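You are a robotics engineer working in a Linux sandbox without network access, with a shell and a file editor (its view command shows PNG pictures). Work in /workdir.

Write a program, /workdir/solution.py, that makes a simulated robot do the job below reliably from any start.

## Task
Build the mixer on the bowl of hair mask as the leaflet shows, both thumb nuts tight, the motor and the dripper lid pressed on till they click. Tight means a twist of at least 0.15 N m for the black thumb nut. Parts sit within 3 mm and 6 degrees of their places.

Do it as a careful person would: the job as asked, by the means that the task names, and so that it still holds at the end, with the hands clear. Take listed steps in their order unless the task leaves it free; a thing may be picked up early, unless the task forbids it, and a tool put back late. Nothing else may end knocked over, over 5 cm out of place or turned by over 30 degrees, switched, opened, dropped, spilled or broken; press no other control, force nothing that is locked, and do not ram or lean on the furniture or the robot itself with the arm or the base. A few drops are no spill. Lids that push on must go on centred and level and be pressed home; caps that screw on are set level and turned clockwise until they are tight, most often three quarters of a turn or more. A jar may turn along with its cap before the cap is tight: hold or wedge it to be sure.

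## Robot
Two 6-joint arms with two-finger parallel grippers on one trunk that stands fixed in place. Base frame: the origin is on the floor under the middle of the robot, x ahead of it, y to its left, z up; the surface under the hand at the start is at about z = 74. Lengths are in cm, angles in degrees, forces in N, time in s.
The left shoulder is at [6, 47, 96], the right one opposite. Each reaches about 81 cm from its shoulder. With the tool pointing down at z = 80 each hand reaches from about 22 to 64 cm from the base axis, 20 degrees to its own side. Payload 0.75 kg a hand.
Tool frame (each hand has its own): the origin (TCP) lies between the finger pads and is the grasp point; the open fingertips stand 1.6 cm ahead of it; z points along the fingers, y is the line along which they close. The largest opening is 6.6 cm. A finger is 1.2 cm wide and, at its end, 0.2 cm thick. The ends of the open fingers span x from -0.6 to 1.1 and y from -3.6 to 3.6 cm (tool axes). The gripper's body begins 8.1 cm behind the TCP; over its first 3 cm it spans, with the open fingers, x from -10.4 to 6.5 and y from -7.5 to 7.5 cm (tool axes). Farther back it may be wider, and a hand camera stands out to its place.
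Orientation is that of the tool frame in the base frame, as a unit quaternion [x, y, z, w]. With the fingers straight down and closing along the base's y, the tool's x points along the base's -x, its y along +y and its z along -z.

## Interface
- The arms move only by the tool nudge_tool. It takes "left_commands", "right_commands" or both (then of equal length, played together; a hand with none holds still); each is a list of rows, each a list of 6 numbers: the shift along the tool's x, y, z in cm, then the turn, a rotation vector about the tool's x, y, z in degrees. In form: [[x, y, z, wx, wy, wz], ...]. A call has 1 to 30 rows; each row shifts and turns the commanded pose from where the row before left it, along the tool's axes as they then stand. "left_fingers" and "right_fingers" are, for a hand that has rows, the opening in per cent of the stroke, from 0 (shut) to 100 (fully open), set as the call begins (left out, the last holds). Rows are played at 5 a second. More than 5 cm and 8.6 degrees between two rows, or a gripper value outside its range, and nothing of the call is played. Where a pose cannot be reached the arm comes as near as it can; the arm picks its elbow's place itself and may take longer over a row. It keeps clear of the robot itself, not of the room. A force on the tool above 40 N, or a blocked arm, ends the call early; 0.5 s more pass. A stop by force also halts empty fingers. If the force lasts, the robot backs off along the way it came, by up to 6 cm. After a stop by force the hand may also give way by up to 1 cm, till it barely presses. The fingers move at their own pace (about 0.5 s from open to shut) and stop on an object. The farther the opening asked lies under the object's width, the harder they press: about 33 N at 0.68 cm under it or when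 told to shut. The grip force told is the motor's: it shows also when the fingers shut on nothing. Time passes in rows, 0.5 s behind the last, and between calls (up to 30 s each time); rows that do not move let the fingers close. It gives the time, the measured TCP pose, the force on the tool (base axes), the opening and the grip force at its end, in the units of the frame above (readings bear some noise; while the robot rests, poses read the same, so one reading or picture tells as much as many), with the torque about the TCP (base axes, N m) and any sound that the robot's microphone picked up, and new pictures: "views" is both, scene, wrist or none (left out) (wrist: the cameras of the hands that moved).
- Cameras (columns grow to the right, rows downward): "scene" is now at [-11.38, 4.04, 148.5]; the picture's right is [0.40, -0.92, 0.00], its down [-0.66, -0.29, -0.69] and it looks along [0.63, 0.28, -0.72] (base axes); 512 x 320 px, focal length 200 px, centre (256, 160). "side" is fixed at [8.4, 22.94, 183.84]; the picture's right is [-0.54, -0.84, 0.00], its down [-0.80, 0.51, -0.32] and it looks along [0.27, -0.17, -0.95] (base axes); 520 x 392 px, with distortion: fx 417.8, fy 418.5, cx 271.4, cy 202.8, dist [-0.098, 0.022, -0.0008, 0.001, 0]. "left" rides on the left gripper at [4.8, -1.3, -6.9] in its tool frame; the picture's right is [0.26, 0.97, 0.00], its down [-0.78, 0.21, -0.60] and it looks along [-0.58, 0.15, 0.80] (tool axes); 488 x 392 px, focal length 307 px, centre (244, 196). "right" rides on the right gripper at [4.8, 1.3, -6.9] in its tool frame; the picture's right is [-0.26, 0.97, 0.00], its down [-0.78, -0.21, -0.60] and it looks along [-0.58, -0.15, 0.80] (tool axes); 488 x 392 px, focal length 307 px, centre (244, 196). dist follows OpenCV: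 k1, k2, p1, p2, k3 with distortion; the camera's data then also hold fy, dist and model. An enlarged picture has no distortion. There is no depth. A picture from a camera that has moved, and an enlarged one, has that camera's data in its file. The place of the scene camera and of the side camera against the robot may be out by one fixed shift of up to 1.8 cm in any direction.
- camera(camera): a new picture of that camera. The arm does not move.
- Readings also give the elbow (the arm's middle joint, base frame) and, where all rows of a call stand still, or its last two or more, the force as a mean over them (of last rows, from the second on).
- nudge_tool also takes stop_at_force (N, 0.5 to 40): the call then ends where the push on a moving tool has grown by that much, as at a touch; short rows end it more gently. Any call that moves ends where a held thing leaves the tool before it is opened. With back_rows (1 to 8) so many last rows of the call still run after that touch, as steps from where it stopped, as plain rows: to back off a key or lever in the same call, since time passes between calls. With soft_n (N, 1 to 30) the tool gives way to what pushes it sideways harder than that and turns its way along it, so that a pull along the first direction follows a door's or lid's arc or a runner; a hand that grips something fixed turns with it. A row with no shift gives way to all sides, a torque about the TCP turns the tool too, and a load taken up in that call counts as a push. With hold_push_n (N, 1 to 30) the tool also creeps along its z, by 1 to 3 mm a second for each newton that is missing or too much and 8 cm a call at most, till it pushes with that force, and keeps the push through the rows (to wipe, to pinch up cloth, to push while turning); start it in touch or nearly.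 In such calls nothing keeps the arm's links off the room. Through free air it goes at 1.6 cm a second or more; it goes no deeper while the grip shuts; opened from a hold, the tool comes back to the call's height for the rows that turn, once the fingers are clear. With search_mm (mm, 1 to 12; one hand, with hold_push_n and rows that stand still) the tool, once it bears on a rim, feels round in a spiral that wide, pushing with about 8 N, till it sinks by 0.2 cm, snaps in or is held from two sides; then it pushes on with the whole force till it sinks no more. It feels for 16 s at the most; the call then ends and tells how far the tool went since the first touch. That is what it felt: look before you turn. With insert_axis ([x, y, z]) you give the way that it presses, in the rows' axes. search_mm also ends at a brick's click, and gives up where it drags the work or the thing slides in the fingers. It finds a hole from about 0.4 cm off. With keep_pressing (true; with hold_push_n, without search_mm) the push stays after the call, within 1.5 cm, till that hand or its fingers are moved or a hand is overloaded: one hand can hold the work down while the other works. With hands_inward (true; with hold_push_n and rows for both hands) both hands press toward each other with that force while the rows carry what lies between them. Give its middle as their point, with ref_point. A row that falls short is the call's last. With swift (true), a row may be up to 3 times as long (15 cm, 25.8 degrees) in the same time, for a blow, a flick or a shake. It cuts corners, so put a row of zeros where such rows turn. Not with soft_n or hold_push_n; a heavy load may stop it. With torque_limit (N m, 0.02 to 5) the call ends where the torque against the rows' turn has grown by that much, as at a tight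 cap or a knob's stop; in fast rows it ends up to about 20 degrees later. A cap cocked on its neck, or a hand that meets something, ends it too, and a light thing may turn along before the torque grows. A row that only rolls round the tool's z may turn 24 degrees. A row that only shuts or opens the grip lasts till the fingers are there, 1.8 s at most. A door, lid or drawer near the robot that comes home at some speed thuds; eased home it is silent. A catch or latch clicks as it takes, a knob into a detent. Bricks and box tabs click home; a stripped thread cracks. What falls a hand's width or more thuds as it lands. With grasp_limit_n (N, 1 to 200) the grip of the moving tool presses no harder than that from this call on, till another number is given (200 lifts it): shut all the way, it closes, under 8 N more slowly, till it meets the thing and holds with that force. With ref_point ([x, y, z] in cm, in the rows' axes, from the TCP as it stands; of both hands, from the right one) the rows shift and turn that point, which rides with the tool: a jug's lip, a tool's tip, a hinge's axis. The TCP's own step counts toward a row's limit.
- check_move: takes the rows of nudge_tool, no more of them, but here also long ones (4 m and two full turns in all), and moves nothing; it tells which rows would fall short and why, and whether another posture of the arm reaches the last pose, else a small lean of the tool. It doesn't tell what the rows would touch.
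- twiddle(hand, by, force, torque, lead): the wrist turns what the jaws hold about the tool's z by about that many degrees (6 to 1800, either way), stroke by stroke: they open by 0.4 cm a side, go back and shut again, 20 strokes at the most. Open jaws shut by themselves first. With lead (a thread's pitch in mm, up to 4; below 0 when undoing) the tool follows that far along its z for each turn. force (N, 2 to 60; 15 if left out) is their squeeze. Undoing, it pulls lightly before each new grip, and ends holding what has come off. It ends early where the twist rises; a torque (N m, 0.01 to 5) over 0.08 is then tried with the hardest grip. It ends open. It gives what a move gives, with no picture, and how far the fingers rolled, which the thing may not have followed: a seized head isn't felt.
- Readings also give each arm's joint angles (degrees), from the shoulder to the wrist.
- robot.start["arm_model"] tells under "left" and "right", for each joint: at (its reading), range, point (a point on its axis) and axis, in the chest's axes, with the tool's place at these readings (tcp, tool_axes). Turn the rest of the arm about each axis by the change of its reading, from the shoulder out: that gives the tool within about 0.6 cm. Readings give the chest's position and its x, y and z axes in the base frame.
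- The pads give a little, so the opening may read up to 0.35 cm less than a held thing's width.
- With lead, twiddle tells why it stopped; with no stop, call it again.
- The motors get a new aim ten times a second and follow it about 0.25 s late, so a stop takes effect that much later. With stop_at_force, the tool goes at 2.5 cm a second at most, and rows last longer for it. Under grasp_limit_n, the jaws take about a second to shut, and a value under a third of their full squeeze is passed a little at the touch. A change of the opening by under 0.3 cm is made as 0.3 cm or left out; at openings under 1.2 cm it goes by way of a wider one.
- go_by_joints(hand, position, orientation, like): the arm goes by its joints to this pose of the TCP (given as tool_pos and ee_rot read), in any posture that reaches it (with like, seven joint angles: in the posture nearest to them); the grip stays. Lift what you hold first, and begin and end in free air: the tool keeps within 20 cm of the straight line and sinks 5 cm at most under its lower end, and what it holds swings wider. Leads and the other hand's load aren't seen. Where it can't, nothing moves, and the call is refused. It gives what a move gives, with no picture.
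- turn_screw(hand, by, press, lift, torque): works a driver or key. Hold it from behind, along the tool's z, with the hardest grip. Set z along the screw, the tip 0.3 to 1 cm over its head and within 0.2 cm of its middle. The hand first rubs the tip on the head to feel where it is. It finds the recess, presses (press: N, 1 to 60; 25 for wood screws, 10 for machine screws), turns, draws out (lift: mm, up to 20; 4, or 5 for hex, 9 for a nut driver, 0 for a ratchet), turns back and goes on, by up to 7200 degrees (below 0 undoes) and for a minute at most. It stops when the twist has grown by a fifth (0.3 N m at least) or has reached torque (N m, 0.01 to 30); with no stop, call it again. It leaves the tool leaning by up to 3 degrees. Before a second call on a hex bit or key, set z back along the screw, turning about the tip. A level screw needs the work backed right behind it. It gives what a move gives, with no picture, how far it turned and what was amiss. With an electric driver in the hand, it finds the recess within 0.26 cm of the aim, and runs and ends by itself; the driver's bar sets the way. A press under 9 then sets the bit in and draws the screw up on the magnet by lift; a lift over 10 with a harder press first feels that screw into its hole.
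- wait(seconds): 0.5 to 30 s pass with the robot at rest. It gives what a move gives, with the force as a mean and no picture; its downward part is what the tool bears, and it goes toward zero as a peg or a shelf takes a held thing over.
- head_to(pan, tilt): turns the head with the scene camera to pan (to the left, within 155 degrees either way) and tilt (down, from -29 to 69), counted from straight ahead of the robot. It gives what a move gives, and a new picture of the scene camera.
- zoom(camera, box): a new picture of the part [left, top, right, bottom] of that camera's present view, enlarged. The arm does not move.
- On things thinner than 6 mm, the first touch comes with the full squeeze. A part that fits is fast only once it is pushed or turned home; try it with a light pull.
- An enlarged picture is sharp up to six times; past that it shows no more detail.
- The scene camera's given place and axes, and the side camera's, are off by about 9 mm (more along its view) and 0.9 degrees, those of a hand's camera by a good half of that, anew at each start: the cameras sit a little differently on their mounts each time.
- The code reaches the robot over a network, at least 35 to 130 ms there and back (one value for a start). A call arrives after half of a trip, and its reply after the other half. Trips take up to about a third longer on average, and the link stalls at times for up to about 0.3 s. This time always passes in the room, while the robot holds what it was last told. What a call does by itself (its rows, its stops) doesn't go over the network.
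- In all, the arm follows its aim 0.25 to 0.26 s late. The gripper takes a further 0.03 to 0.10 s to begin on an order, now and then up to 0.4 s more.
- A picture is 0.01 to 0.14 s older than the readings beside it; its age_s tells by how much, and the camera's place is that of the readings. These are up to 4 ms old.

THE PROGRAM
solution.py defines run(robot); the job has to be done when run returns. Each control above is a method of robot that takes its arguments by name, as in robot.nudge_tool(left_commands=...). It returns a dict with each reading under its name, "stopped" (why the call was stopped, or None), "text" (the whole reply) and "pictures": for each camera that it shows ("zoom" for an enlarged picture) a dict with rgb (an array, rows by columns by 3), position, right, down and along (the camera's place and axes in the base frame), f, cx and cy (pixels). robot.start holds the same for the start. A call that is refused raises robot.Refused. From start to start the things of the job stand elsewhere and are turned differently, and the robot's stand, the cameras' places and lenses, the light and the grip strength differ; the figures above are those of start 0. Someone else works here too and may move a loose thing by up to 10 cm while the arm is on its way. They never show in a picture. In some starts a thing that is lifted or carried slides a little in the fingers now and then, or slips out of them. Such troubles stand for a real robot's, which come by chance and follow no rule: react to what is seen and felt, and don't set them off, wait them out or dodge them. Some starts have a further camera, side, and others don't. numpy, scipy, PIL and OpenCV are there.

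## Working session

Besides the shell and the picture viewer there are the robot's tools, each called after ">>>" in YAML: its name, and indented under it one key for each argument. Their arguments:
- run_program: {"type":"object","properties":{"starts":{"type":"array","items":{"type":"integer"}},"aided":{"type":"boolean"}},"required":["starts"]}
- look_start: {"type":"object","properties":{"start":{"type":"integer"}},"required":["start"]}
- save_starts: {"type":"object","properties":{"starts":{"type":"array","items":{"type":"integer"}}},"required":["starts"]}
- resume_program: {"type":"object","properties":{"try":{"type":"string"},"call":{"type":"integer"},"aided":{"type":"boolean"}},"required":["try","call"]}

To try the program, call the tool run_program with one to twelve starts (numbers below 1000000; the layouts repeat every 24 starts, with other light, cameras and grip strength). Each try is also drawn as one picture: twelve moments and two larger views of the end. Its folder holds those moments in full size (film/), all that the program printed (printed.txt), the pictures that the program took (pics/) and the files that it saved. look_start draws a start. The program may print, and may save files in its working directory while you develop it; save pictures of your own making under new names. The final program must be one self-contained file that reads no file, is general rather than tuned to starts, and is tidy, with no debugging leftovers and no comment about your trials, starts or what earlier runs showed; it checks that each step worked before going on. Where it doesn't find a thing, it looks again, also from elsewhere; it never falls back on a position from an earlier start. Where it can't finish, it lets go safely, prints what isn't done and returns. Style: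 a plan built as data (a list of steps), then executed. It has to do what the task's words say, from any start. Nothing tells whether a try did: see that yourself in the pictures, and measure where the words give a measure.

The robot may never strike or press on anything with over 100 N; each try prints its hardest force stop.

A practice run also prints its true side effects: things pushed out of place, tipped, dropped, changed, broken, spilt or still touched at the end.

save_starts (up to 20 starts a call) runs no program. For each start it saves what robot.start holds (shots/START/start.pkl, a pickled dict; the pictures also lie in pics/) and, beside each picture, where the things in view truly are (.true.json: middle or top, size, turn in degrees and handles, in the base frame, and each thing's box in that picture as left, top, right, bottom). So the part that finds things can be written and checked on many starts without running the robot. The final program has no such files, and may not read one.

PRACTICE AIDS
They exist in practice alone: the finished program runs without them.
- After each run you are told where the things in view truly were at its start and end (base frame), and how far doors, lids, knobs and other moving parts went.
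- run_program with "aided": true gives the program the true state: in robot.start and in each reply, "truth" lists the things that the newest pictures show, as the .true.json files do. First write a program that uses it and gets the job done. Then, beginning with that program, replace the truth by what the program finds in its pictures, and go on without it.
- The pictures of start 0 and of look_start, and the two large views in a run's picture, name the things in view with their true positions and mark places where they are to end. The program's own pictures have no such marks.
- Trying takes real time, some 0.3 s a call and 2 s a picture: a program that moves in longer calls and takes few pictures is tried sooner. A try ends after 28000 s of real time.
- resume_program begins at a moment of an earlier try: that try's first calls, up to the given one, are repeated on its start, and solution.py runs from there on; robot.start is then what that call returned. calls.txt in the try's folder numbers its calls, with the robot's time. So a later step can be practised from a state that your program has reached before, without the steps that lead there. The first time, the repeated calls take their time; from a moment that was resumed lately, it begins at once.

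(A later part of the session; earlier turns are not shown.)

```bash
cd /workdir; cat src/c_parts.py src/d_view.py
```

```text
# ---------------------------------------------------------------- the parts and the hand


@dataclass(eq=False)
class Kind:
    """A sort of part. Its z axis points up once it is fitted."""

    name: str
    shape: Shape
    bands: tuple = ()        # (radius, low, high) of the round stretches that the fingers may take
    handle: tuple = (0, 0)   # where the axis of those stretches lies
    period: float = 0.0      # the turn after which it looks the same; 0 for a plain turned part
    keyed: bool = False      # it has to be fitted at a given turn
    stands: bool = True      # it may be set down upright on the way
    heft: float = 0.0        # how much it matters to hold it near its middle
    least: float = 0.33      # the share of its edges that must be found in a picture
    finest: float = 70.0     # pixels to the centimetre, beyond which its facets show


def toothed(count, root, tip, height, colour):
    tooth = [(root, -0.12, 0), (tip, -0.051, 0), (tip, 0.051, 0), (root, 0.12, 0)]
    outline = np.vstack([carry(turn(2, 360 * k / count), tooth)[:, :2] for k in range(count)])
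    return Lathe([(0.3, 0, 0), (tip, 0, 0), (tip, height, 0), (0.3, height, 0)], colour, outline=0), Trace(outline, height)


def post(x, y, foot, wide, shoulder, slim, top, colour, chamfer=0.1):
    return Lathe([(0, foot, 0), (wide, foot, 0.5), (wide, shoulder, 0.5), (slim, shoulder, 0.5), (slim, top - chamfer, 0.4),
                  (slim - chamfer, top, 1), (0, top, 0)], colour, shift(x, y))


SHAFTS = ((2.2, 0.0), (-2.2, 0.0))
STUDS = ((5.5, 0.4), (-5.5, 0.4))
DRIVE = (1.2, 3.72)
SPOUT = (0.0, -5.5)
WIRE = ((0.63, 0, 0.44), (1.93, 0, 0.82), (1.93, 0, 4.55), (0.3, 0, 5.98))

BOWL = Kind("bowl", Shape(
    Lathe([(0, 0, 0), (6.3, 0, 0.5), (7.8, 8.0, 1), (7.8, 8.6, 1), (7.8, 8.8, 0.2), (7.4, 8.8, 0.2), (6.4, 1.5, 0), (0, 1.5, 0)],
          "glass", outline=0),
    Lathe([(0, 1.5, 0), (6.4, 1.5, 0), (6.54, 2.13, 1), (0, 2.13, 0)], "yellow", outline=0),
    *[Lathe([(0, 2.13, 0), (0.3, 2.13, 1), (0.3, 3.52, 2), (0.14, 3.72, 3), (0, 3.72, 0)], "steel", shift(x, y), 2) for x, y in SHAFTS]),
    period=180, keyed=True)
BEATER = Kind("beater", Shape(
    Lathe([(0, 0, 0), (0.63, 0, 1), (0.63, 2.55, 0.5), (0.3, 3.03, 0.3), (0.3, 10.27, 1), (0.17, 10.4, 2), (0, 10.4, 0)], "steel"),
    *[rod(carry(turn(2, a), p), carry(turn(2, a), q), 0.095, "steel", 0.5) for a in (0, 90, 180, 270) for p, q in zip(WIRE, WIRE[1:])]),
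    bands=((0.3, 6.4, 10.3),), period=90, stands=False, heft=0.05)
LID = Kind("lid", Shape(
    Lathe([(0, -1.27, 0), (7.3, -1.27, 0), (7.3, -0.45, 0), (8, -0.45, 0.5), (8, 0, 1), (0, 0, 0)], "cream"),
    *[Bore(x, y, 0, [(0.88, 0, 2), (0.79, 0.1, 2)]) for x, y in SHAFTS], Bore(*SPOUT, 0, [(0.82, 0, 2), (0.73, 0.1, 2)]),
    *[post(x, y, 0, 0.6, 2.83, 0.3, 4.13, "cream") for x, y in STUDS], post(*DRIVE, 0, 0.8, 0.9, 0.4, 3.24, "cream")),
    bands=((0.4, 0.9, 3.14),), handle=DRIVE, period=360, keyed=True)
BUSH = Kind("bush", Shape(
    Lathe([(0.323, 0, 0.5), (0.637, 0, 0.5), (0.757, 0.12, 0.5), (0.757, 0.49, 0.5), (1.1, 0.49, 1), (1.1, 1.4, 1), (0.323, 1.4, 1)], "grey")),
    bands=((1.1, 0.49, 1.4),))
ORANGE = Kind("orange gear", Shape(
    *toothed(28, 2.02, 2.33, 0.7, "orange"), Lathe([(0.323, 0.7, 0), (0.9, 0.7, 1), (0.9, 1.6, 2), (0.323, 1.6, 2)], "orange", outline=2)),
    bands=((0.9, 0.7, 1.6), (2.15, 0, 0.7)), period=360 / 28)
BLUE = Kind("blue gear", Shape(
    *toothed(20, 1.42, 1.73, 0.7, "blue"), Lathe([(0.423, 0.7, 0), (0.8, 0.7, 0.5), (0.8, 2.6, 1), (0.423, 2.6, 1)], "blue")),
    bands=((0.8, 0.7, 2.6), (1.55, 0, 0.7)), period=360 / 20)
COVER = Kind("cover", Shape(
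    prism([(s * x, y) for s in (1, -1) for x, y in ((4.61, -3.0), (6.62, -1.21), (6.62, 2.39), (2.8, 6.42))], 0, 3.26, "green"),
    Lathe([(2.25, 3.26, 0.5), (2.585, 3.26, 0.5), (2.585, 4.8, 1), (2.25, 4.8, 1)], "green", shift(*DRIVE)),
    circle(*DRIVE, 3.26, 0.96), *[circle(x, y, 3.26, 0.36, 2) for x, y in STUDS]),
    bands=((2.585, 3.26, 4.8),), handle=DRIVE, period=360, keyed=True)
NUT = Kind("thumb nut", Shape(
    Lathe([(0.328, 0.1, 0.5), (0.44, 0, 0.5), (0.717, 0, 1), (0.717, 0.706, 0.5), (0.98, 0.706, 0.3), (1.08, 0.81, 0.7), (1.08, 2.0, 1),
           (0.328, 2.0, 1)], "black")),
    bands=((1.09, 0.81, 2.0), (0.717, 0, 0.7)), finest=50)
MOTOR = Kind("motor", Shape(
    Lathe([(0, 0.8, 0), (1.09, 0.8, 0), (1.09, 0, 0.7), (2.045, 0, 0.5), (2.2, 0.155, 0.7), (2.2, 6.21, 0), (0, 6.21, 0)], "cream"),
    Lathe([(0, 6.21, 0), (2.2, 6.21, 1), (2.2, 7.4, 1), (0, 7.4, 0)], "green"),
    Lathe([(0, 7.4, 0), (2.2, 7.4, 0), (2.2, 8.78, 0.3), (1.774, 9.4, 0.5), (0, 9.4, 0)], "cream"),
    Lathe([(0, 9.4, 0), (1.084, 9.4, 1), (1.084, 9.7, 0.7), (0, 9.8, 0)], "green")),
    bands=((2.2, 0.2, 8.75),), heft=0.25)
DRIPPER = Kind("dripper", Shape(
    Lathe([(0.29, 0, 1), (0.545, 0, 0.5), (0.693, 0.15, 0.5), (0.693, 1.2, 0.7), (1.09, 1.2, 1), (1.9, 3.0, 0.5), (1.9, 6.2, 1),
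           (1.6, 6.2, 1), (1.6, 3.1, 0), (0.29, 1.3, 0)], "yellow")),
    bands=((1.9, 3.0, 6.2), (0.693, 0.15, 1.2)), stands=False, heft=0.05)
CAP = Kind("dripper lid", Shape(
    Lathe([(0.282, 0, 0.3), (1.45, 0, 0.3), (1.55, 0.5, 0), (2.0, 0.5, 1), (2.0, 1.5, 1), (0.485, 1.5, 1.5), (0.282, 1.3, 1.5)], "white")),
    bands=((2.0, 0.5, 1.5),))
PIN = Kind("drip pin", Shape(
    Lathe([(0, 0, 0), (0.15, 0, 0.5), (0.25, 0.1, 0.5), (0.25, 5.52, 0), (0, 5.52, 0)], "steel"),
    Lathe([(0, 5.52, 0), (0.75, 5.52, 1), (0.75, 7.04, 0.7), (0.6, 7.2, 0.7), (0, 7.2, 0)], "red")),
    bands=((0.75, 5.52, 7.05), (0.25, 0.5, 5.5)), stands=False)

TIP = 1.64
PAD = np.array([0.3, 0.0, 0.7])
STROKE = 6.6
FINGER = ((TIP, -0.155, 0.837, 0.0, 0.156), (-3.0, -1.83, 1.75, 0.47, 2.21), (-4.4, -2.3, 2.1, 0.6, 3.1), (-8.1, -2.0, 2.6, 0.6, 3.4))
PALM = (((-2.3, 2.7), (-7.5, 7.5), (-10.6, -8.1)), ((2.7, 6.5), (-2.6, 2.6), (-9.6, -6.5)),
        ((-10.4, -2.3), (-2.4, 2.4), (-14.5, -9.0)), ((-3.2, 3.2), (-3.6, 3.6), (-22.0, -10.6)))


def finger_blocks(gap, sections, grown=0.0):
    return [Block([(x, side * (gap / 2 + y), z + grown) for z, x0, x1, y0, y1 in sections
                   for x in (x0 - grown, x1 + grown) for y in (y0, y1 + grown)], "black") for side in (1, -1)]


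@cache
def hand_shape(gap):
    """The hand with its fingers at a gap, a little larger than life."""
    return Shape(*finger_blocks(gap, FINGER[:2], 0.04), *finger_blocks(gap, FINGER[1:], 0.1), *[box(*sides, "black") for sides in PALM])


@cache
def fingertips(gap):
    """The front parts of the fingers, with only the edges that are really there."""
    blocks = finger_blocks(gap, FINGER[:2])
    for block in blocks:
        real = block.ends[:, :, 2].max(1) > 0
        block.ends, block.faces = block.ends[real], block.faces[real]
    return Shape(*blocks)


def fill(low, high, radius):
    """Middles of a row of balls that just fills a stretch."""
    inner = max(high - low - 2 * radius, 0)
    return (low + high) / 2 + np.linspace(-inner / 2, inner / 2, int(np.ceil(inner / (1.5 * radius))) + 1)


@cache
def hand_balls(gap):
    """Rows of x, y, z and radius that fill the hand."""
    balls, z = [], TIP - 0.1
    while z > -8:
        x0, x1, y0, y1 = (np.interp(-z, [-row[0] for row in FINGER], [row[k] for row in FINGER]) for k in range(1, 5))
        radius = (y1 - y0) / 2
        balls += [(x, side * (gap / 2 + y0 + radius), z, radius) for x in fill(x0, x1, radius) for side in (1, -1)]
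        z -= 1.6 * radius
    for sides in PALM:
        radius = min(high - low for low, high in sides) / 2
        balls += [(*middle, 1.1 * radius) for middle in product(*[fill(low, high, radius) for low, high in sides])]
    return np.array(balls)


# ---------------------------------------------------------------- pictures and edge fitting


class View:
    """One picture, the frame of its camera and the bodies that may stand in its way."""

    def __init__(self, picture, frame, screens=()):
        self.rgb = np.asarray(picture["rgb"])
        self.f, self.centre = float(picture["f"]), np.array([picture["cx"], picture["cy"]], float) - 0.5
        self.size = np.array(self.rgb.shape[1::-1])
        self.frame, self.screens = frame, list(screens)
        self.tensors, self.maps = {}, {}

    @property
    def eye(self):
        return self.frame[:3, 3]

    def project(self, points):
        local = (np.asarray(points, float) - self.eye) @ self.frame[:3, :3]
        return local[..., :2] / np.maximum(local[..., 2:], 0.1) * self.f + self.centre

    def rays(self, pixels):
        flat = (np.atleast_2d(pixels) - self.centre) / self.f
        return unit(np.c_[flat, np.ones(len(flat))]) @ self.frame[:3, :3].T

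    def on_level(self, pixel, z):
        ray = self.rays(pixel)[0]
        return self.eye + ray * (z - self.eye[2]) / min(ray[2], -0.05)

    def holds(self, pixels, margin=3):
        return ((pixels > margin) & (pixels < self.size - 1 - margin)).all(-1)

    def scale(self, point):
        """Pixels to the centimetre at a point."""
        return self.f / max((point - self.eye) @ self.frame[:3, 2], 1.0)

    def tensor(self, blur):
        """Products of the colour gradients, in units of the picture's grain."""
        if blur not in self.tensors:
            image = cv2.GaussianBlur(np.sqrt(self.rgb.astype(np.float32) + 8), (0, 0), blur)
            grey = image.mean(2, keepdims=True)
            image = 1.6 * image - 0.6 * grey
            gx, gy = cv2.Sobel(image, cv2.CV_32F, 1, 0), cv2.Sobel(image, cv2.CV_32F, 0, 1)
            tensor = np.dstack([cv2.transform(p, np.ones((1, 3))) for p in (gx * gx, gx * gy, gy * gy)])
            grain = max(float(np.percentile((tensor[::3, ::3, 0] + tensor[::3, ::3, 2]), 40)), 0.02 / blur ** 2)
            self.tensors[blur] = tensor / grain
        return self.tensors[blur]

    def outline(self, shape, frame, count=400):
        """The shape's edges that the camera sees: points, pixels, normals in the picture, weights."""
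        spacing = max(shape.radius * 16 / count, 2.0 / self.scale(carry(frame, shape.centre)))
        points, along, weights = shape.edges(carry(inverse(frame), self.eye), spacing)
        points, along = carry(frame, points), along @ frame[:3, :3].T
        pixels = self.project(points)
        keep = self.holds(pixels)
        points, along, weights, pixels = points[keep], along[keep], weights[keep], pixels[keep]
        if len(points):
            tangent = self.project(points + 0.01 * along) - pixels
            weights = weights * np.minimum(np.linalg.norm(tangent, axis=1) / (0.007 * self.scale(points.mean(0))), 1)
            normals = unit(tangent)[:, ::-1] * (1, -1)
            far = np.linalg.norm(points - self.eye, axis=1)
            aside = [self.rays(pixels + side * 0.012 * self.f / far[:, None] * normals) for side in (1, -1)]
            own = depth_along([(shape, frame)], self.eye, np.vstack(aside)).reshape(2, -1).max(0)
            keep = (own > far - 0.06) & (depth_along(self.screens, self.eye, self.rays(pixels)) > far - 0.1)
            return points[keep], pixels[keep], normals[keep], weights[keep]
        return points, pixels, pixels, weights

    def ridges(self, pixels, normals, reach, blur):
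        """Edge strength (0 to 1) and place of the edges met along each normal."""
        offsets = np.arange(-np.ceil(reach / blur) - 1, np.ceil(reach / blur) + 2) * blur
        spots = (pixels[:, None] + offsets[:, None] * normals[:, None]).astype(np.float32)
        xx, xy, yy = np.moveaxis(cv2.remap(self.tensor(blur), spots, None, cv2.INTER_LINEAR), 2, 0)
        nx, ny = normals[:, :1], normals[:, 1:]
        across = np.maximum(xx * nx * nx + 2 * xy * nx * ny + yy * ny * ny, 0)
        slope = np.sqrt(across)
        before, here, after = slope[:, :-2], slope[:, 1:-1], slope[:, 2:]
        strength = (across / (across + 30) * (across / (xx + yy + 1e-6)) ** 6)[:, 1:-1]
        fine = np.clip(0.5 * (before - after) / np.minimum(before - 2 * here + after, -1e-6), -0.5, 0.5)
        return np.where((here > before) & (here >= after), strength, 0), offsets[1:-1] + fine * blur

    def edge_maps(self, stride):
        """For each of eight directions, how near each place of a coarse grid is to an edge of that direction."""
        if stride not in self.maps:
            xx, xy, yy = np.moveaxis(self.tensor(1.0 if stride < 3 else 2.0), 2, 0)
            maps = []
            for angle in np.radians(np.arange(8) * 22.5):
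                c, s = np.float32([np.cos(angle), np.sin(angle)])
                across = np.maximum(xx * (c * c) + xy * (2 * c * s) + yy * (s * s), 0)
                share = np.square(across / (xx + yy + 1e-6))
                strength = cv2.GaussianBlur(across / (across + 60) * share * share, (0, 0), 0.6 * stride)
                maps.append(strength[::stride, ::stride])
            maps = np.array(maps)
            self.maps[stride] = maps - 0.5 * maps.mean(0)
        return self.maps[stride]

    def slide(self, shape, frame, radius, stride):
        """Slides the shape's outline over the picture, by up to radius pixels. Gives the best match and its frame."""
        _, pixels, normals, weights = self.outline(shape, frame, 110)
        if len(pixels) < 10:
            return 0.0, frame
        maps, span = self.edge_maps(stride), int(radius / stride) + 1
        x, y = np.round(pixels / stride).astype(int).T
        left, top, right, bottom = x.min() - span, y.min() - span, x.max() + span + 1, y.max() + span + 1
        patch = np.zeros((8, bottom - top, right - left), np.float32)
        inside = maps[:, max(top, 0):bottom, max(left, 0):right]
        patch[:, max(-top, 0):, max(-left, 0):][:, :inside.shape[1], :inside.shape[2]] = inside
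        bins = np.round(np.degrees(np.arctan2(normals[:, 1], normals[:, 0])) / 22.5).astype(int) % 8
        votes = np.zeros((2 * span + 1, 2 * span + 1), np.float32)
        for k, i, j, weight in zip(bins, y - span - top, x - span - left, np.float32(weights)):
            votes += weight * patch[k, i:i + 2 * span + 1, j:j + 2 * span + 1]
        best = np.array(np.unravel_index(votes.argmax(), votes.shape))[::-1]
        centre = carry(frame, shape.centre)
        ray = self.rays(self.project(centre) + stride * (best - span))[0]
        return float(votes.max() / (weights.sum() + 3)), nudged(frame, np.r_[0, 0, 0, turn_between(centre - self.eye, ray)], self.eye)

    def slopes(self, points, pixels, normals, pivot):
        """Pixels that each edge point moves along its normal for a shift (cm) and turn (degrees)."""
        depth = (points - self.eye) @ self.frame[:3, 2]
        local = np.c_[normals, -(normals * (pixels - self.centre)).sum(1) / self.f] * (self.f / depth)[:, None]
        push = local @ self.frame[:3, :3].T
        return np.c_[push, np.radians(cross(points - pivot, push))]


@dataclass
class Fit:
    frame: np.ndarray
    score: float = 0.0
    seen: float = 0.0
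    spread: np.ndarray = field(default_factory=lambda: np.eye(6) * 100)


def firmness(position, angle, axes=np.eye(3)):
    """Information matrix of a guess that is good to so many cm and degrees along the given axes."""
    both = np.kron(np.eye(2), axes)
    return both @ np.diag(1 / np.r_[np.broadcast_to(position, 3), np.broadcast_to(angle, 3)] ** 2) @ both.T


def fit_edges(views, shape, frame, firm, reaches=(8, 4, 2), guess=None, pivot=None, count=400):
    """Moves the shape until its edges lie on the pictures' edges, held to the guess by firm."""
    guess = frame if guess is None else guess
    local = shape.centre if pivot is None else pivot
    for reach in reaches:
        centre, rows = carry(frame, local), []
        for view in views:
            points, pixels, normals, weights = view.outline(shape, frame, count)
            if len(points):
                rows.append((view.slopes(points, pixels, normals, centre), weights,
                             *view.ridges(pixels, normals, reach, 2.0 if reach > 9 else 1.0)))
        if not rows:
            return Fit(frame)
        slopes, weights, strength, place = (np.concatenate(column) for column in zip(*rows))
        step, away = np.zeros(6), difference(frame, guess, local)
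        share = weights * min(1.0, 80 / weights.sum())
        for width in np.geomspace(0.6 * reach, max(0.25 * reach, 0.6), 5):
            pull = strength * np.exp(-0.5 * ((place - (slopes @ step)[:, None]) / width) ** 2)
            total = pull.sum(1)
            trust = share * total / (total + 0.15) / max(0.5 * width, 0.5) ** 2
            information = slopes.T @ (slopes * trust[:, None]) + firm
            aim = (pull * place).sum(1) / (total + 1e-9)
            step = np.linalg.solve(information, slopes.T @ (trust * aim) - firm @ away)
        frame = nudged(frame, step, centre)
    match = (strength * np.exp(-0.5 * ((place - (slopes @ step)[:, None]) / 0.9) ** 2)).max(1)
    return Fit(frame, float(match @ weights / weights.sum()), float(weights.sum()), np.linalg.inv(information))
```

```bash
cd /workdir; cat src/e_belief.py src/f_arm.py
```

```text
# ---------------------------------------------------------------- what is known, and how well


def doubt(position, angle, axes=np.eye(3)):
    """Covariance of a frame that is good to so many cm and degrees along the given axes."""
    both = np.kron(np.eye(2), axes)
    return both @ np.diag(np.r_[np.broadcast_to(position, 3), np.broadcast_to(angle, 3)] ** 2.0) @ both.T


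class Belief:
    """One Kalman filter over the arms' errors, the cameras' mounts and the places of all things."""

    SIZE = 6 * 40

    def __init__(self):
        self.nodes, self.cov = [], np.zeros((self.SIZE, self.SIZE))

    def enrol(self, node):
        self.nodes.append(node)
        return slice(6 * len(self.nodes) - 6, 6 * len(self.nodes))

    def reset(self, node, spread):
        self.cov[node.slot] = self.cov[:, node.slot] = 0
        self.cov[node.slot, node.slot] = spread

    def absorb(self, slopes, before, step, after):
        """Takes in that slopes @ state, known to within before, turned out to be step to within after."""
        gain = self.cov @ slopes.T @ np.linalg.inv(before)
        for node, change in zip(self.nodes, (gain @ step).reshape(-1, 6)):
            node.correct(change)
        self.cov -= gain @ (before - after) @ gain.T
        self.cov = (self.cov + self.cov.T) / 2


class Node:
    """An uncertain frame that rides on its parent, or stands in the room."""

    def __init__(self, belief, parent, local, spread):
        self.belief, self.slot = belief, belief.enrol(self)
        self.attach(parent, local, spread)

    def attach(self, parent, local, spread):
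        self.parent, self.local = parent, local
        self.belief.reset(self, spread)

    @property
    def frame(self):
        return self.local if self.parent is None else self.parent.frame @ self.local

    def loosen(self, position, angle):
        """Allows for an unseen movement; the figures are along the room's axes."""
        self.belief.cov[self.slot, self.slot] += doubt(position, angle, self.frame[:3, :3].T)

    def correct(self, change):
        self.local = self.local @ make_frame(rotation_of(change[3:]), change[:3])

    def own_motion(self, pivot):
        frame = self.frame
        axes = frame[:3, :3]
        return np.block([[axes, np.radians(cross(axes.T, pivot - frame[:3, 3])).T], [np.zeros((3, 3)), axes]])

    def motion(self, pivot):
        """How the body point at pivot shifts and turns with each figure of the belief."""
        slopes = np.zeros((6, Belief.SIZE)) if self.parent is None else self.parent.motion(pivot)
        slopes[:, self.slot] = self.own_motion(pivot)
        return slopes


class Thing(Node):
    def __init__(self, belief, kind, frame, spread):
        super().__init__(belief, None, frame, spread)
        self.kind = kind

    def stir(self, position, angle):
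        """Allows for the ways in which it may have moved: along what carries it, or between the pads."""
        if isinstance(self.parent, Arm):
            back = inverse(self.local)
            lever = np.block([[np.eye(3), np.radians(cross(np.eye(3), -carry(back, PAD))).T], [np.zeros((3, 3)), np.eye(3)]])
            spread = doubt(position * np.array([1, 0.4, 1]), angle * np.array([0.6, 1, 0.6]), back[:3, :3])
            self.belief.cov[self.slot, self.slot] += lever @ spread @ lever.T
        elif self.parent is None:
            self.loosen(position * np.array([1, 1, 0.15]), angle * np.array([0.05, 0.05, 1]))
        else:
            play = 1.0 if self.kind is LID else 0.3
            self.loosen(min(position, 0.3) * np.array([play, play, 0.2]), min(angle, 4.0) * np.array([0.1, 0.1, 0.5]))
            self.parent.stir(*(position, angle) if self.parent.parent or position > 0.5 else (0.1 * position, 0.03 * angle))

    @property
    def root(self):
        return self.parent.root if isinstance(self.parent, Thing) else self

    @property
    def body(self):
        return self.kind.shape, self.frame

    @property
    def centre(self):
        return carry(self.frame, self.kind.shape.centre)


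# ---------------------------------------------------------------- an arm

LOWEST = np.array([-100.0, -60.0, 20.0, -168.0, 12.0, -168.0])
HIGHEST = np.array([150.0, 68.0, 150.0, 168.0, 123.0, 168.0])
FRICTION = np.array([0.17, 0.58, 0.35, 0.15, 0.22, 0.18])   # degrees by which each joint trails its aim
STIFFNESS = np.array([43.0, 265.0, 227.0, 10.4, 37.0, 10.4])   # N m to the radian
FLANGE = shift(20) @ turn(1, 90)
UPPER_ARM = np.hypot(6, 30)
REACH = 58.0   # from the shoulder to the wrist, with the elbow not quite straight
STILL = [0.0] * 6


def linkage(mirror, joints):
    """Frames of the six joints and of the tool, for one posture or a stack of them."""
    q = np.moveaxis(joints, -1, 0)
    waist = shift(6, -47 * mirror, 96) @ turn(2, mirror * q[0])
    shoulder = waist @ turn(1, q[1])
    elbow = shoulder @ shift(6, 0, 30) @ turn(1, q[2] - 90)
    forearm = elbow @ shift(30) @ turn(0, mirror * q[3])
    wrist = forearm @ turn(1, q[4])
    roll = wrist @ turn(0, mirror * q[5])
    return waist, shoulder, elbow, forearm, wrist, roll, roll @ FLANGE


def postures(mirror, tools):
    """Joint angles that give the tool frames. Where a frame is too far, the elbow comes out straight."""
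    x, y, z = np.moveaxis(tools[..., :3, 3] - 20 * tools[..., :3, 2] - (6, -47 * mirror, 96), -1, 0)
    heading, span = np.degrees(np.arctan2(y, x)), np.sqrt(x * x + y * y + z * z)
    lift = np.degrees(np.arccos(np.clip((UPPER_ARM ** 2 + span ** 2 - 900) / (2 * UPPER_ARM * span), -1, 1)))
    fold = np.degrees(np.arccos(np.clip((UPPER_ARM ** 2 + 900 - span ** 2) / (60 * UPPER_ARM), -1, 1)))
    kink = np.degrees(np.arctan2(6, 30))
    shoulder, elbow = np.degrees(np.arctan2(np.hypot(x, y), z)) - lift - kink, 180 - fold + kink
    rest = turn(1, 90 - shoulder - elbow) @ turn(2, -heading) @ tools @ turn(1, -90)
    forearm, roll = np.arctan2(rest[..., 1, 0], -rest[..., 2, 0]), np.arctan2(rest[..., 0, 1], rest[..., 0, 2])
    wrist = np.arccos(np.clip(rest[..., 0, 0], -1, 1))
    return np.stack([mirror * heading, shoulder, elbow, *np.degrees([mirror * forearm, wrist, mirror * roll])], -1)


def strain(joints):
    """How awkward each posture is; infinite beyond the joints' ranges or with the wrist at the trunk."""
    waist, shoulder, elbow = np.radians(np.moveaxis(joints[..., :3], -1, 0))
    wrist_x = 6 + np.cos(waist) * (6 * np.cos(shoulder) + 30 * np.sin(shoulder) + 30 * np.sin(shoulder + elbow))
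    room = np.minimum(joints - LOWEST, HIGHEST - joints) / (20, 10, 25, 25, 22, 25)
    room = np.concatenate([room, (wrist_x[..., None] - 22.5) / 5], -1)
    cost = 2 * (np.maximum(1 - room, 0) ** 2).sum(-1) + (joints[..., 3] / 120) ** 2 + (joints[..., 5] / 400) ** 2
    return np.where(room.min(-1) > 0, cost, np.inf)


def camera_frame(picture):
    u, _, v = np.linalg.svd(np.array([picture["right"], picture["down"], picture["along"]], float).T)
    return make_frame(u @ v, picture["position"])


class Arm(Node):
    """An arm as the node of its true tool frame: its six unknowns are the errors of its joints' readings."""

    def __init__(self, robot, belief, side):
        self.robot, self.side, self.mirror = robot, side, 1 if side == "right" else -1
        self.belief, self.slot, self.errors = belief, belief.enrol(self), np.zeros(6)
        belief.reset(self, np.diag([1.0, 1.2, 1.2, 2.5, 2.0, 3.0]) ** 2)
        self.foot = shift(6, -47 * self.mirror, 96)
        self.parent = Node(belief, None, self.foot, doubt(0.2, 0.2))
        self.note(robot.start)
        self.aim, self.droop, self.load = self.joints.copy(), np.array([0.05, -0.35, -0.1, 0.0, 0.0, 0.1]), None
        self.adrift, self.heard, self.mate = True, "", None
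        self.lens = inverse(linkage(self.mirror, self.joints)[-1]) @ camera_frame(robot.start["pictures"][side])
        self.camera = Node(belief, self, self.lens, doubt(0.4, 0.45))

    # where it is

    def note(self, reply):
        tool = make_frame(Rotation.from_quat(reply[self.side + "_ee_rot"]).as_matrix(), reply[self.side + "_tool_pos"])
        self.joints, self.gap = postures(self.mirror, tool), float(reply[self.side + "_finger_gap"])
        self.reply = reply

    def note_picture(self, picture):
        self.joints = postures(self.mirror, camera_frame(picture) @ inverse(self.lens))

    def correct(self, change):
        self.errors = self.errors + change

    def links(self, joints):
        stand = self.parent.local @ inverse(self.foot)
        return [stand @ frame for frame in linkage(self.mirror, joints + self.errors)]

    def tool_at(self, joints):
        return self.links(joints)[-1]

    def solve(self, tools):
        return postures(self.mirror, self.foot @ inverse(self.parent.local) @ tools) - self.errors

    @property
    def frame(self):
        return self.tool_at(self.joints)

    @property
    def body(self):
        return hand_shape(round(self.gap, 1)), self.frame

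    def own_motion(self, pivot):
        links = np.array(self.links(self.joints)[:6])
        axes = links[np.arange(6), :3, [2, 1, 1, 0, 1, 0]] * np.where([1, 0, 0, 1, 0, 1], self.mirror, 1)[:, None]
        return np.vstack([np.radians(cross(axes, pivot - links[:, :3, 3])).T, axes.T])

    def limb_balls(self, joints):
        """Balls along the upper arm and the forearm."""
        _, shoulder, elbow, wrist = (frame[..., None, :3, 3] for frame in self.links(joints)[:4])
        share = np.linspace(0, 1, 7)[:, None]
        middles = np.concatenate([shoulder + share * (elbow - shoulder), elbow + share * (wrist - elbow)], -2)
        return np.concatenate([middles, np.full(middles.shape[:-1] + (1,), 4.5)], -1)

    def raised(self, joints, height):
        """The posture with the tool so much higher, drawn in as far as the reach asks."""
        tool = shift(z=height) @ self.tool_at(joints)
        wrist = carry(tool, (0, 0, -20)) - self.foot[:3, 3]
        spare = np.sqrt(max(REACH ** 2 - wrist[2] ** 2, 1)) / length(wrist[:2])
        return self.solve(shift(*wrist[:2] * min(spare - 1, 0)) @ tool) if height else joints

    # how it moves

    def call(self, control, **arguments):
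        reply = getattr(self.robot, control)(**arguments)
        self.note(reply)
        self.mate.note(reply)
        return reply

    def rows(self, aims, pace):
        """Rows that lead the commanded pose through the aims, joint by joint in step."""
        corners = np.vstack([self.aim, aims])
        fine = np.vstack([np.linspace(a, b, 20, endpoint=False) for a, b in zip(corners, corners[1:])] + [corners[-1]])
        tools = linkage(self.mirror, fine)[-1]
        steps = inverse(tools[:-1]) @ tools[1:]
        effort = np.maximum.reduce([np.linalg.norm(steps[:, :3, 3], axis=1) / 3.5, np.linalg.norm(vector_of(steps[:, :3, :3]), axis=1) / 6.5,
                                    np.abs(np.diff(fine, axis=0)).max(1) / 12]) / pace
        done = np.r_[0, np.cumsum(effort + 1e-9)]
        share = np.linspace(0, 1, int(np.ceil(1.25 * done[-1])) + 1)[1:]
        marks = (share - 0.25 * np.sin(2 * np.pi * share) / (2 * np.pi)) * done[-1]
        stops = np.array([np.interp(marks, done, column) for column in fine.T]).T
        tools = linkage(self.mirror, np.vstack([self.aim, stops]))[-1]
        steps = inverse(tools[:-1]) @ tools[1:]
        return np.c_[steps[:, :3, 3], vector_of(steps[:, :3, :3])].tolist()

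    def play(self, rows, gap=None, **options):
        """Sends rows. Returns why they were cut short, if they were."""
        if gap is not None:
            options[self.side + "_fingers"] = float(np.clip(100 * gap / STROKE, 0, 100))
        self.heard = ""
        for first in range(0, len(rows), 30):
            self.call("nudge_tool", **{self.side + "_commands": rows[first:first + 30]}, **options)
            self.heard += self.reply["text"]
            if self.reply["stopped"]:
                return self.reply["stopped"]
        return None

    def send(self, aims, pace=1.0, rest=0, **options):
        stopped = self.play(self.rows(aims, pace) + [STILL] * rest, **options)
        self.aim = self.joints if stopped else np.array(aims[-1])
        self.adrift = self.adrift or bool(stopped)
        return stopped

    def follow(self, path, pace=1.0, rest=1, free=True, **options):
        """Goes through postures, with each joint's aim set ahead by its friction. In free air it learns the droop."""
        start = at = self.joints
        aims, way = [self.aim], np.zeros(6)
        for joints in path:
            moving = np.abs(joints - at) > 0.04
            way = np.where(moving, np.sign(joints - at), way)
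            if len(aims) == 1:
                aims.append(np.where(moving, at + self.droop + 0.8 * way * FRICTION, self.aim))
            aims.append(np.where(moving, joints + self.droop + way * FRICTION, aims[-1]))
            at = np.where(moving, joints, at)
        stopped = self.send(aims[1:], pace, rest, **options)
        if not stopped and np.abs(at - self.joints).max() > 8:
            self.adrift, stopped = True, "fell short"
        if free and not stopped:
            miss = np.clip(at - self.joints, -0.6, 0.6)
            self.droop += np.where(np.abs(self.joints - start) > 0.1, 0.5, 0.25) * np.abs(way) * miss
        return stopped

    def line(self, goal, step=1.0):
        """Postures along the straight way from where the tool is to a goal frame."""
        start = self.frame
        way = difference(goal, start)
        count = int(max(length(way[:3]) / step, length(way[3:]) / 5)) + 1
        return self.solve(np.array([nudged(start, way * k / count) for k in range(1, count + 1)]))

    def glide(self, goal, pace=0.5, **options):
        return self.follow(self.line(goal), pace, **options)

    def settle(self, goal, point=(0, 0, 0), within=0.05, tries=3):
        """Corrects the pose until a point of the tool is over its place. Returns how far off it stays."""
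        for _ in range(tries):
            miss = difference(goal, self.frame, point)
            if length(miss[:2]) < within and abs(miss[2]) < 3 * within and length(miss[3:]) < 16 * within:
                break
            self.glide(goal)
        return length(difference(goal, self.frame, point)[:3])

    def press(self, goal, way, force, point=(0, 0, 0), **options):
        """Aims at a goal, and so far beyond it that a blocked tool pushes along way with the force (N)."""
        joints = self.solve(goal)
        direction = np.sign(self.solve(shift(*way) @ goal) - joints)
        torque = np.degrees(self.own_motion(carry(self.frame, point))[:3].T) @ way * force / 100
        ahead = np.where(np.abs(self.solve(shift(*way) @ goal) - joints) > 0.1, direction * FRICTION, 0)
        return self.send([joints + self.droop + ahead + np.degrees(torque / STIFFNESS)], 0.25, 1, **options)

    def roll(self, degrees, step=24.0, rest=0, **options):
        """Turns the hand about its own axis, clockwise for positive degrees."""
        count = int(np.ceil(abs(degrees) / step))
        stopped = self.play([STILL] * ("gap" in options) + [[0, 0, 0, 0, 0, degrees / count]] * count + [STILL] * rest, **options)
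        self.aim = self.joints if stopped else self.aim + np.r_[0, 0, 0, 0, 0, self.mirror * degrees]
        self.adrift = self.adrift or bool(stopped)
        return stopped

    @property
    def rolled(self):
        return self.mirror * self.joints[5]

    def relax(self):
        return self.send([self.joints + self.droop], 0.5)

    def anchor(self):
        """After a stop the commanded pose is not known exactly: sets it anew. For free air only."""
        if self.adrift:
            tool = linkage(self.mirror, self.joints)[-1]
            self.aim, self.adrift = self.joints, False
            with suppress(self.robot.Refused):
                self.call("go_by_joints", hand=self.side, position=tool[:3, 3].tolist(), like=np.insert(self.joints, 2, 0).tolist(),
                          orientation=Rotation.from_matrix(tool[:3, :3]).as_quat().tolist())

    @property
    def push(self):
        """The upward force on the tool."""
        return self.reply[self.side + "_force"][2]

    @property
    def twist(self):
        """The torque against a clockwise turn of a hand that points down."""
        return self.reply[self.side + "_ft_torque"][2]

    def fingers(self, gap, **options):
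        return self.play([STILL] * 3, gap, **options)
```

```bash
cd /workdir; cat src/g_grips.py src/h_bench.py
```

```text
# ---------------------------------------------------------------- ways to hold a part

SPINS = turn(2, np.arange(0, 360, 15))
LEEWAY = 0.5   # between each open finger and the part


def spread_balls(frames, balls):
    """The balls as each of the frames carries them."""
    middles = balls[:, :3] @ np.swapaxes(frames[..., :3, :3], -1, -2) + frames[..., None, :3, 3]
    return np.concatenate([middles, np.broadcast_to(balls[:, 3:], middles.shape[:-1] + (1,))], -1)


def room_for(balls, bodies, limit=1.0):
    """For each set of balls, its least distance from the bodies, up to a limit."""
    flat = balls.reshape(-1, 4)
    gap = np.full(len(flat), limit)
    if len(flat):
        low, high = flat[:, :3].min(0) - 6, flat[:, :3].max(0) + 6
        for shape, frame in bodies:
            centre = carry(frame, shape.centre)
            if (centre + shape.radius > low).all() and (centre - shape.radius < high).all():
                local = carry(inverse(frame), flat[:, :3])
                near = (np.abs(local - shape.centre) - shape.half).max(1) < flat[:, 3] + limit
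                if near.any():
                    gap[near] = np.minimum(gap[near], shape.distance(local[near]) - flat[near, 3])
    return gap.reshape(balls.shape[:-1]).min(-1)


def opening(width):
    return round(min(width + 2 * LEEWAY, STROKE), 1)


def bite(holds, handle, low, high):
    """How long a piece of a band lies between the pads."""
    x, _, z, _ = np.moveaxis(spread_balls(holds, np.array([(*handle, height, 0) for height in np.linspace(low, high, 60)])), -1, 0)
    back = TIP - z
    return (high - low) * np.mean((back > 0.05) & (back < 1.8) & (x > -0.12 - 0.36 * back) & (x < 0.8 + 0.2 * back), -1)


@dataclass
class Grips:
    """All ways to hold a kind of part: holds[k, s] is the part's frame in the tool's, for grip k at spin s."""

    holds: np.ndarray
    width: np.ndarray
    cost: np.ndarray


def holds_on(kind, band, pitch, spin):
    """A few good holds on one band of a part at one pitch, each with the length that it grasps."""
    radius, low, high = band
    long = high - low > 2.5
    heights = np.linspace(low + 0.8, high - 0.8, 3) if long else np.linspace(low + 0.2, high - 0.2, 5)
    across = 0.0 if kind is NUT and pitch == 0 else 0.3
    holds = np.array([shift(across, 0, depth) @ turn(1, 180 + pitch) @ spin @ shift(-kind.handle[0], -kind.handle[1], -height)
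                      for height in heights for depth in ((0.7,) if long or kind.keyed else (0.7, 0.9, 1.1, 1.3))])
    grasped, body = bite(holds, kind.handle, low, high), [(kind.shape, shift())]
    shut = spread_balls(inverse(holds), hand_balls(round(2 * radius + 0.4, 1)))
    wide = spread_balls(inverse(holds)[:, None] @ [shift(), shift(z=-1.5)], hand_balls(opening(2 * radius)))
    good = (grasped > 0.42) & (room_for(shut, body) > 0.15) & (room_for(wide, body).min(1) > 0.15)
    holds, grasped = holds[good], grasped[good]
    if long or not good.any():
        return zip(holds, grasped)
    tips = (inverse(holds) @ (0.35, 0, TIP, 1))[:, 2]
    shallow = tips * np.cos(np.radians(pitch))
    best = [(grasped + 0.01 * shallow).argmax(), (np.minimum(grasped, 0.6) + 0.1 * shallow).argmax(), tips.argmax(), tips.argmin()]
    best = list(set(best[:1 if kind.keyed else 4 if 45 < abs(pitch) < 135 else 2] + [shallow.argmax()] * (not kind.keyed)))
    return zip(holds[best], grasped[best])


@cache
def grips_of(kind):
    found = []
    pitches, spins = (range(-60, 61, 15), SPINS) if kind.keyed else (range(-165, 181, 15), SPINS[:1])
    for band, pitch, spin in product(kind.bands, pitches, spins):
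        for hold, grasped in holds_on(kind, band, pitch, spin):
            lever = carry(hold, kind.shape.centre) - PAD
            cost = 1.0 / grasped + kind.heft * length(lever) + 0.15 * abs(lever[0]) * kind.keyed
            found.append(([hold] if kind.keyed else hold @ SPINS, 2 * band[0], cost))
    return Grips(*map(np.array, zip(*found)))


def room_to_pass(grips, hold, width, stride):
    """For each grip and every so many of its spins, how well a second hand clears the one that has the part."""
    tools = hold @ inverse(grips.holds[:, ::stride])
    room, hand = np.zeros(tools.shape[:2]), [(hand_shape(round(width + LEEWAY, 1)), shift())]
    for other in np.unique(grips.width):
        facing = (tools[..., 2, 2] < 0.05) & (grips.width == other)[:, None]
        room[facing] = room_for(spread_balls(tools[facing], hand_balls(round(other + LEEWAY, 1))), hand, 0.8)
    return room


def pinch_cost(room, least=0.1):
    return np.where(room > least, 0.3 / np.maximum(room, least), np.inf)


@cache
def passes_of(kind):
    """The cost of passing a part from each grip to each other grip."""
    grips = grips_of(kind)
    if kind.keyed:
        return np.full((len(grips.width),) * 2, np.inf)
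    return np.array([pinch_cost(room_to_pass(grips, holds[0], width, 6).max(1), 0.2) for holds, width in zip(grips.holds, grips.width)])


# ---------------------------------------------------------------- the bench: what stands where, and looking at it

PICTURE = np.array([488.0, 392.0])
WRIST_FOCUS = 306.6
TABLE = (Shape(box((20, 130), (-120, 130), (60, TABLE_Z))), shift())


class Mishap(Exception):
    """A step went wrong in a way that another try may mend."""


@cache
def filling_of(kind):
    """Balls that fill a part, for keeping it clear of things while it is carried."""
    shape, size = kind.shape, max(kind.shape.radius / 6, 0.5)
    grid = np.array(list(product(*[fill(c - h, c + h, 0.7 * size) for c, h in zip(shape.centre, shape.half)])))
    inside = grid[shape.distance(grid) < 0.5 * size]
    return np.c_[inside, np.full(len(inside), 0.7 * size)]


class Bench:
    def __init__(self, robot):
        self.robot, self.belief = robot, Belief()
        self.left, self.right = self.arms = [Arm(robot, self.belief, side) for side in ("left", "right")]
        self.left.mate, self.right.mate = self.right, self.left
        self.things, self.boards, self.fixtures, self.fitted = [], [], [], {}

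    @property
    def bowl(self):
        return self.fitted["bowl"]

    def bodies(self, *without):
        """Everything that a hand must keep clear of, but for what the hands carry."""
        return [t.body for t in self.things if t not in without and t.parent not in self.arms] + self.boards + self.fixtures + [TABLE]

    # looking

    def snap(self, arm, things=(), most=5.0):
        """A picture from the hand's camera, enlarged so far that the things still fit in."""
        middle, half = PICTURE / 2, PICTURE / 2
        if things:
            pixels = []
            for thing in things:
                local = carry(inverse(arm.camera.frame) @ thing.frame, thing.kind.shape.hull)
                most = min(most, max(thing.kind.finest * local[:, 2].mean() / WRIST_FOCUS, 1))
                unsure = self.unsureness(arm, thing, thing.centre)[1]
                margin = 6 + 2.5 * np.sqrt(np.trace(unsure[:3, :3]) / 2) * WRIST_FOCUS / max(local[:, 2].min(), 4)
                flat = local[:, :2] / np.maximum(local[:, 2:], 1) * WRIST_FOCUS + PICTURE / 2
                pixels += [flat.min(0) - margin, flat.max(0) + margin]
            low, high = np.clip([np.min(pixels, 0), np.max(pixels, 0)], 0, PICTURE)
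            half = PICTURE / 2 * np.clip(((high - low) / PICTURE).max(), 1 / most, 1)
            middle = np.clip((low + high) / 2, half, PICTURE - half)
        picture = self.robot.zoom(camera=arm.side, box=np.r_[middle - half, middle + half].tolist())["pictures"]["zoom"]
        arm.note_picture(picture)
        return View(picture, arm.camera.frame)

    def unsureness(self, arm, node, pivot, across=np.inf):
        """How a node moves against the hand's camera with the belief's figures, and the covariance of that.

        The fewer pixels the node spans, the less its size in the picture tells about its distance."""
        slopes = node.motion(pivot) - arm.camera.motion(pivot)
        ray = pivot - arm.camera.frame[:3, 3]
        jitter = doubt((0.015, 0.015, (0.004 + 1.2 / across) * length(ray)), 0.15, rotation_of(turn_between(UP, ray)))
        return slopes, slopes @ self.belief.cov @ slopes.T + jitter

    def match(self, view, kind, frame, unsure):
        """The best fit of a part's edges within its uncertainty."""
        shape, firm = kind.shape, np.linalg.inv(unsure)
        axis, scale = frame[:3, 2], view.scale(carry(frame, shape.centre))
        sideways = np.sqrt(np.linalg.eigvalsh(view.frame[:3, :2].T @ unsure[:3, :3] @ view.frame[:3, :2])[-1])
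        spin = np.sqrt(axis @ unsure[3:, 3:] @ axis)
        lean = np.sqrt(max(np.trace(unsure[3:, 3:]) - spin ** 2, 0) / 2)
        pace = min(kind.period / 3, 40 / shape.half[0]) if kind.period else 360
        count = int(min(2.5 * spin, kind.period / 2) / pace + 0.4)
        starts = [frame @ turn(2, k * pace) for k in range(-count, count + 1)]
        if lean > 8:
            leans = np.vstack([np.zeros((1, 2))] + [ring(15 * k, 6 * k) for k in range(1, int(lean / 7.5) + 1)])
            starts = [nudged(start, np.r_[0, 0, 0, frame[:3, :2] @ way], carry(frame, shape.centre)) for start in starts for way in leans]
        if 2.5 * sideways * scale > 8 or len(starts) > 5:
            stride = 2 if sideways * scale < 30 else 4
            starts = [found for _, found in sorted((view.slide(shape, start, 3 * sideways * scale, stride) for start in starts),
                                                   key=lambda slid: -slid[0])[:3]] + [frame]
        loose = scale * (min(sideways, 0.1) + np.radians(min(lean, 6)) * shape.radius + 0.01 * np.sqrt(np.trace(unsure[:3, :3])) * shape.radius)
        reaches = (20, 14, 8, 5, 3, 2) if loose > 10 else (12, 8, 4, 2) if loose > 4 else (7, 4, 2)
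        fits = [fit_edges([view], shape, start, firm, reaches, frame) for start in starts]
        away = [difference(fit.frame, frame, shape.centre) for fit in fits]
        return max(zip(fits, away), key=lambda pair: pair[0].score - 0.004 * pair[1] @ firm @ pair[1])[0]

    def measure(self, arm, view, thing):
        """Finds a thing in a picture and takes that into the belief. Gives None where too little of it can be seen."""
        view.frame = arm.camera.frame
        view.screens = [a.body for a in self.arms] + [t.body for t in self.things if t is not thing] + self.fixtures
        if view.outline(*thing.body)[3].sum() < 12:
            return None
        slopes, unsure = self.unsureness(arm, thing, thing.centre, 2 * thing.kind.shape.radius * view.scale(thing.centre))
        fit = self.match(view, thing.kind, thing.frame, unsure)
        step = difference(fit.frame, thing.frame, thing.kind.shape.centre)
        found = bool(fit.score > thing.kind.least and step @ np.linalg.solve(unsure, step) < 60)
        if found:
            self.belief.absorb(slopes, unsure, step, fit.spread)
        return found if found or fit.seen > 60 else None

    def measure_fingers(self, arm, view):
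        """The fingers in a picture tell how the camera sits on the hand."""
        shape, view.frame, view.screens = fingertips(round(arm.gap, 2)), arm.camera.frame, []
        slopes, unsure = self.unsureness(arm, arm, carry(arm.frame, shape.centre))
        fit = self.match(view, Kind("fingers", shape), arm.frame, unsure)
        if fit.score > 0.35:
            self.belief.absorb(slopes, unsure, difference(fit.frame, arm.frame, shape.centre), fit.spread)

    def find(self, arm, view, thing):
        """Measures a thing that may have moved, a little or else a good deal."""
        for position, angle in ((0.05, 1.0), (0.3, 4.0), (1.0, 12.0)):
            thing.stir(position, angle)
            found = self.measure(arm, view, thing)
            if found is not False:
                break
        return found

    def look(self, arm, thing, also=(), most=5.0):
        """Takes a picture of a thing and tells whether it was found. Other things in it are measured too."""
        view = self.snap(arm, [thing], most)
        found = self.find(arm, view, thing)
        for other in also:
            self.measure(arm, view, other)
        return found

    # moving about

    def clearance(self, arm, postures, gap=None, limit=3.0, without=()):
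        """For each posture, how far the arm, its hand and its load stay from everything."""
        balls = hand_balls(round(max(arm.gap, gap or 0), 1))
        if arm.load:
            balls = np.vstack([balls, spread_balls(arm.load.local, filling_of(arm.load.kind))])
        balls = np.concatenate([spread_balls(arm.tool_at(postures), balls), arm.limb_balls(postures)], -2)
        others = [arm.mate.body] + ([arm.mate.load.body] if arm.mate.load else [])
        limbs = arm.mate.limb_balls(arm.mate.joints)
        large = balls[..., balls.reshape(-1, balls.shape[-2], 4)[0, :, 3] > 2, None, :]
        apart = (np.linalg.norm(large[..., :3] - limbs[:, :3], axis=-1) - large[..., 3] - limbs[:, 3]).min((-1, -2))
        return np.minimum(room_for(balls, self.bodies(*without) + others, limit), apart)

    def route(self, arm, goal, gap=None):
        """Postures to pass on the way to a goal posture, and by how much that way falls short of a safe distance."""
        options = []
        for first, last in sorted(product((0, 6, 12, 20, 28), repeat=2), key=sum):
            corners = np.array([arm.joints, arm.raised(arm.joints, first), arm.raised(goal, last), goal])
            if np.isfinite(strain(corners[1:3][[first > 0, last > 0]])).all():
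                counts = [int(np.abs(b - a) @ (0.5, 0.5, 0.4, 0.15, 0.2, 0.08)) + 1 for a, b in zip(corners, corners[1:])]
                way = np.vstack([np.linspace(a, b, n, endpoint=False) for a, b, n in zip(corners, corners[1:], counts)] + [goal])
                room, tips = self.clearance(arm, way, gap), arm.tool_at(way)[:, :3, 3]
                ends = [room[k] + 0.25 * np.linalg.norm(tips - tips[k], axis=1) - 0.2 for k in (0, -1)]
                options.append(((np.minimum(np.minimum(*ends), 2.5) - room).max(), corners[1:]))
                if options[-1][0] <= 0:
                    break
        short, corners = min(options, key=lambda option: option[0])
        return corners, short

    def travel(self, arm, goal, gap=None, pace=1.2):
        """Takes the arm to a posture by a free way."""
        arm.anchor()
        corners, short = self.route(arm, goal, gap)
        if short > 1.5:
            raise Mishap(f"no free way for the {arm.side} arm")
        if arm.follow(corners, pace, 2, gap=gap):
            raise Mishap(f"the {arm.side} arm was stopped on its way")

    def vantages(self, arm, point, distance):
        """Postures from which the hand's camera sees a point well, the easiest first."""
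        tools = np.array([turn(2, heading) @ turn(1, 180 + tilt) @ turn(2, roll - heading) for tilt in (0, 15, 30, 45, 60)
                          for heading in range(0, 360, 45 if tilt else 360) for roll in range(0, 360, 30)])
        sight = carry(arm.lens, distance * unit(np.array([0, -0.25, 1])))
        tools[:, :3, 3] = point - tools[:, :3, :3] @ sight
        postures = arm.solve(tools)
        cost = strain(postures) + 4 * (1 + unit(point - (tools @ arm.lens)[:, :3, 3])[:, 2]) ** 2 + np.abs(postures - arm.joints)[:, 3:].max(1) / 400
        order = np.argsort(cost)[:min(np.isfinite(cost).sum(), 120)]
        return postures[order][self.clearance(arm, postures[order], STROKE, 4.0) > 3.5]

    def calibrate(self, arm, things):
        """Looks at things that stand flat from postures far apart, and so learns the errors of the arm and its camera."""
        taken, gaps = [], (6.6, 5.0, 3.6, 6.6, 4.3, 5.8, 6.6, 3.0)
        before = self.belief.cov.copy()
        for gap, thing in zip(gaps, things * len(gaps)):
            options = self.vantages(arm, thing.centre, 14 + 1.2 * thing.kind.shape.radius)
            if len(options):
                apart = np.min([np.linalg.norm((options - joints) * (1, 1, 1, 1, 1, 0.5), axis=1) for joints, *_ in taken] or [np.zeros(1)], 0)
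                self.travel(arm, options[apart.argmax()], gap)
                view = self.snap(arm)
                taken.append((arm.joints, arm.gap, view))
                self.take_in(arm, view, things)
        self.belief.cov = before
        for arm.joints, arm.gap, view in taken:
            self.take_in(arm, view, things)

    def take_in(self, arm, view, things):
        self.measure_fingers(arm, view)
        for thing in things:
            self.measure(arm, view, thing)
        view.tensors.clear()
        view.maps.clear()
```

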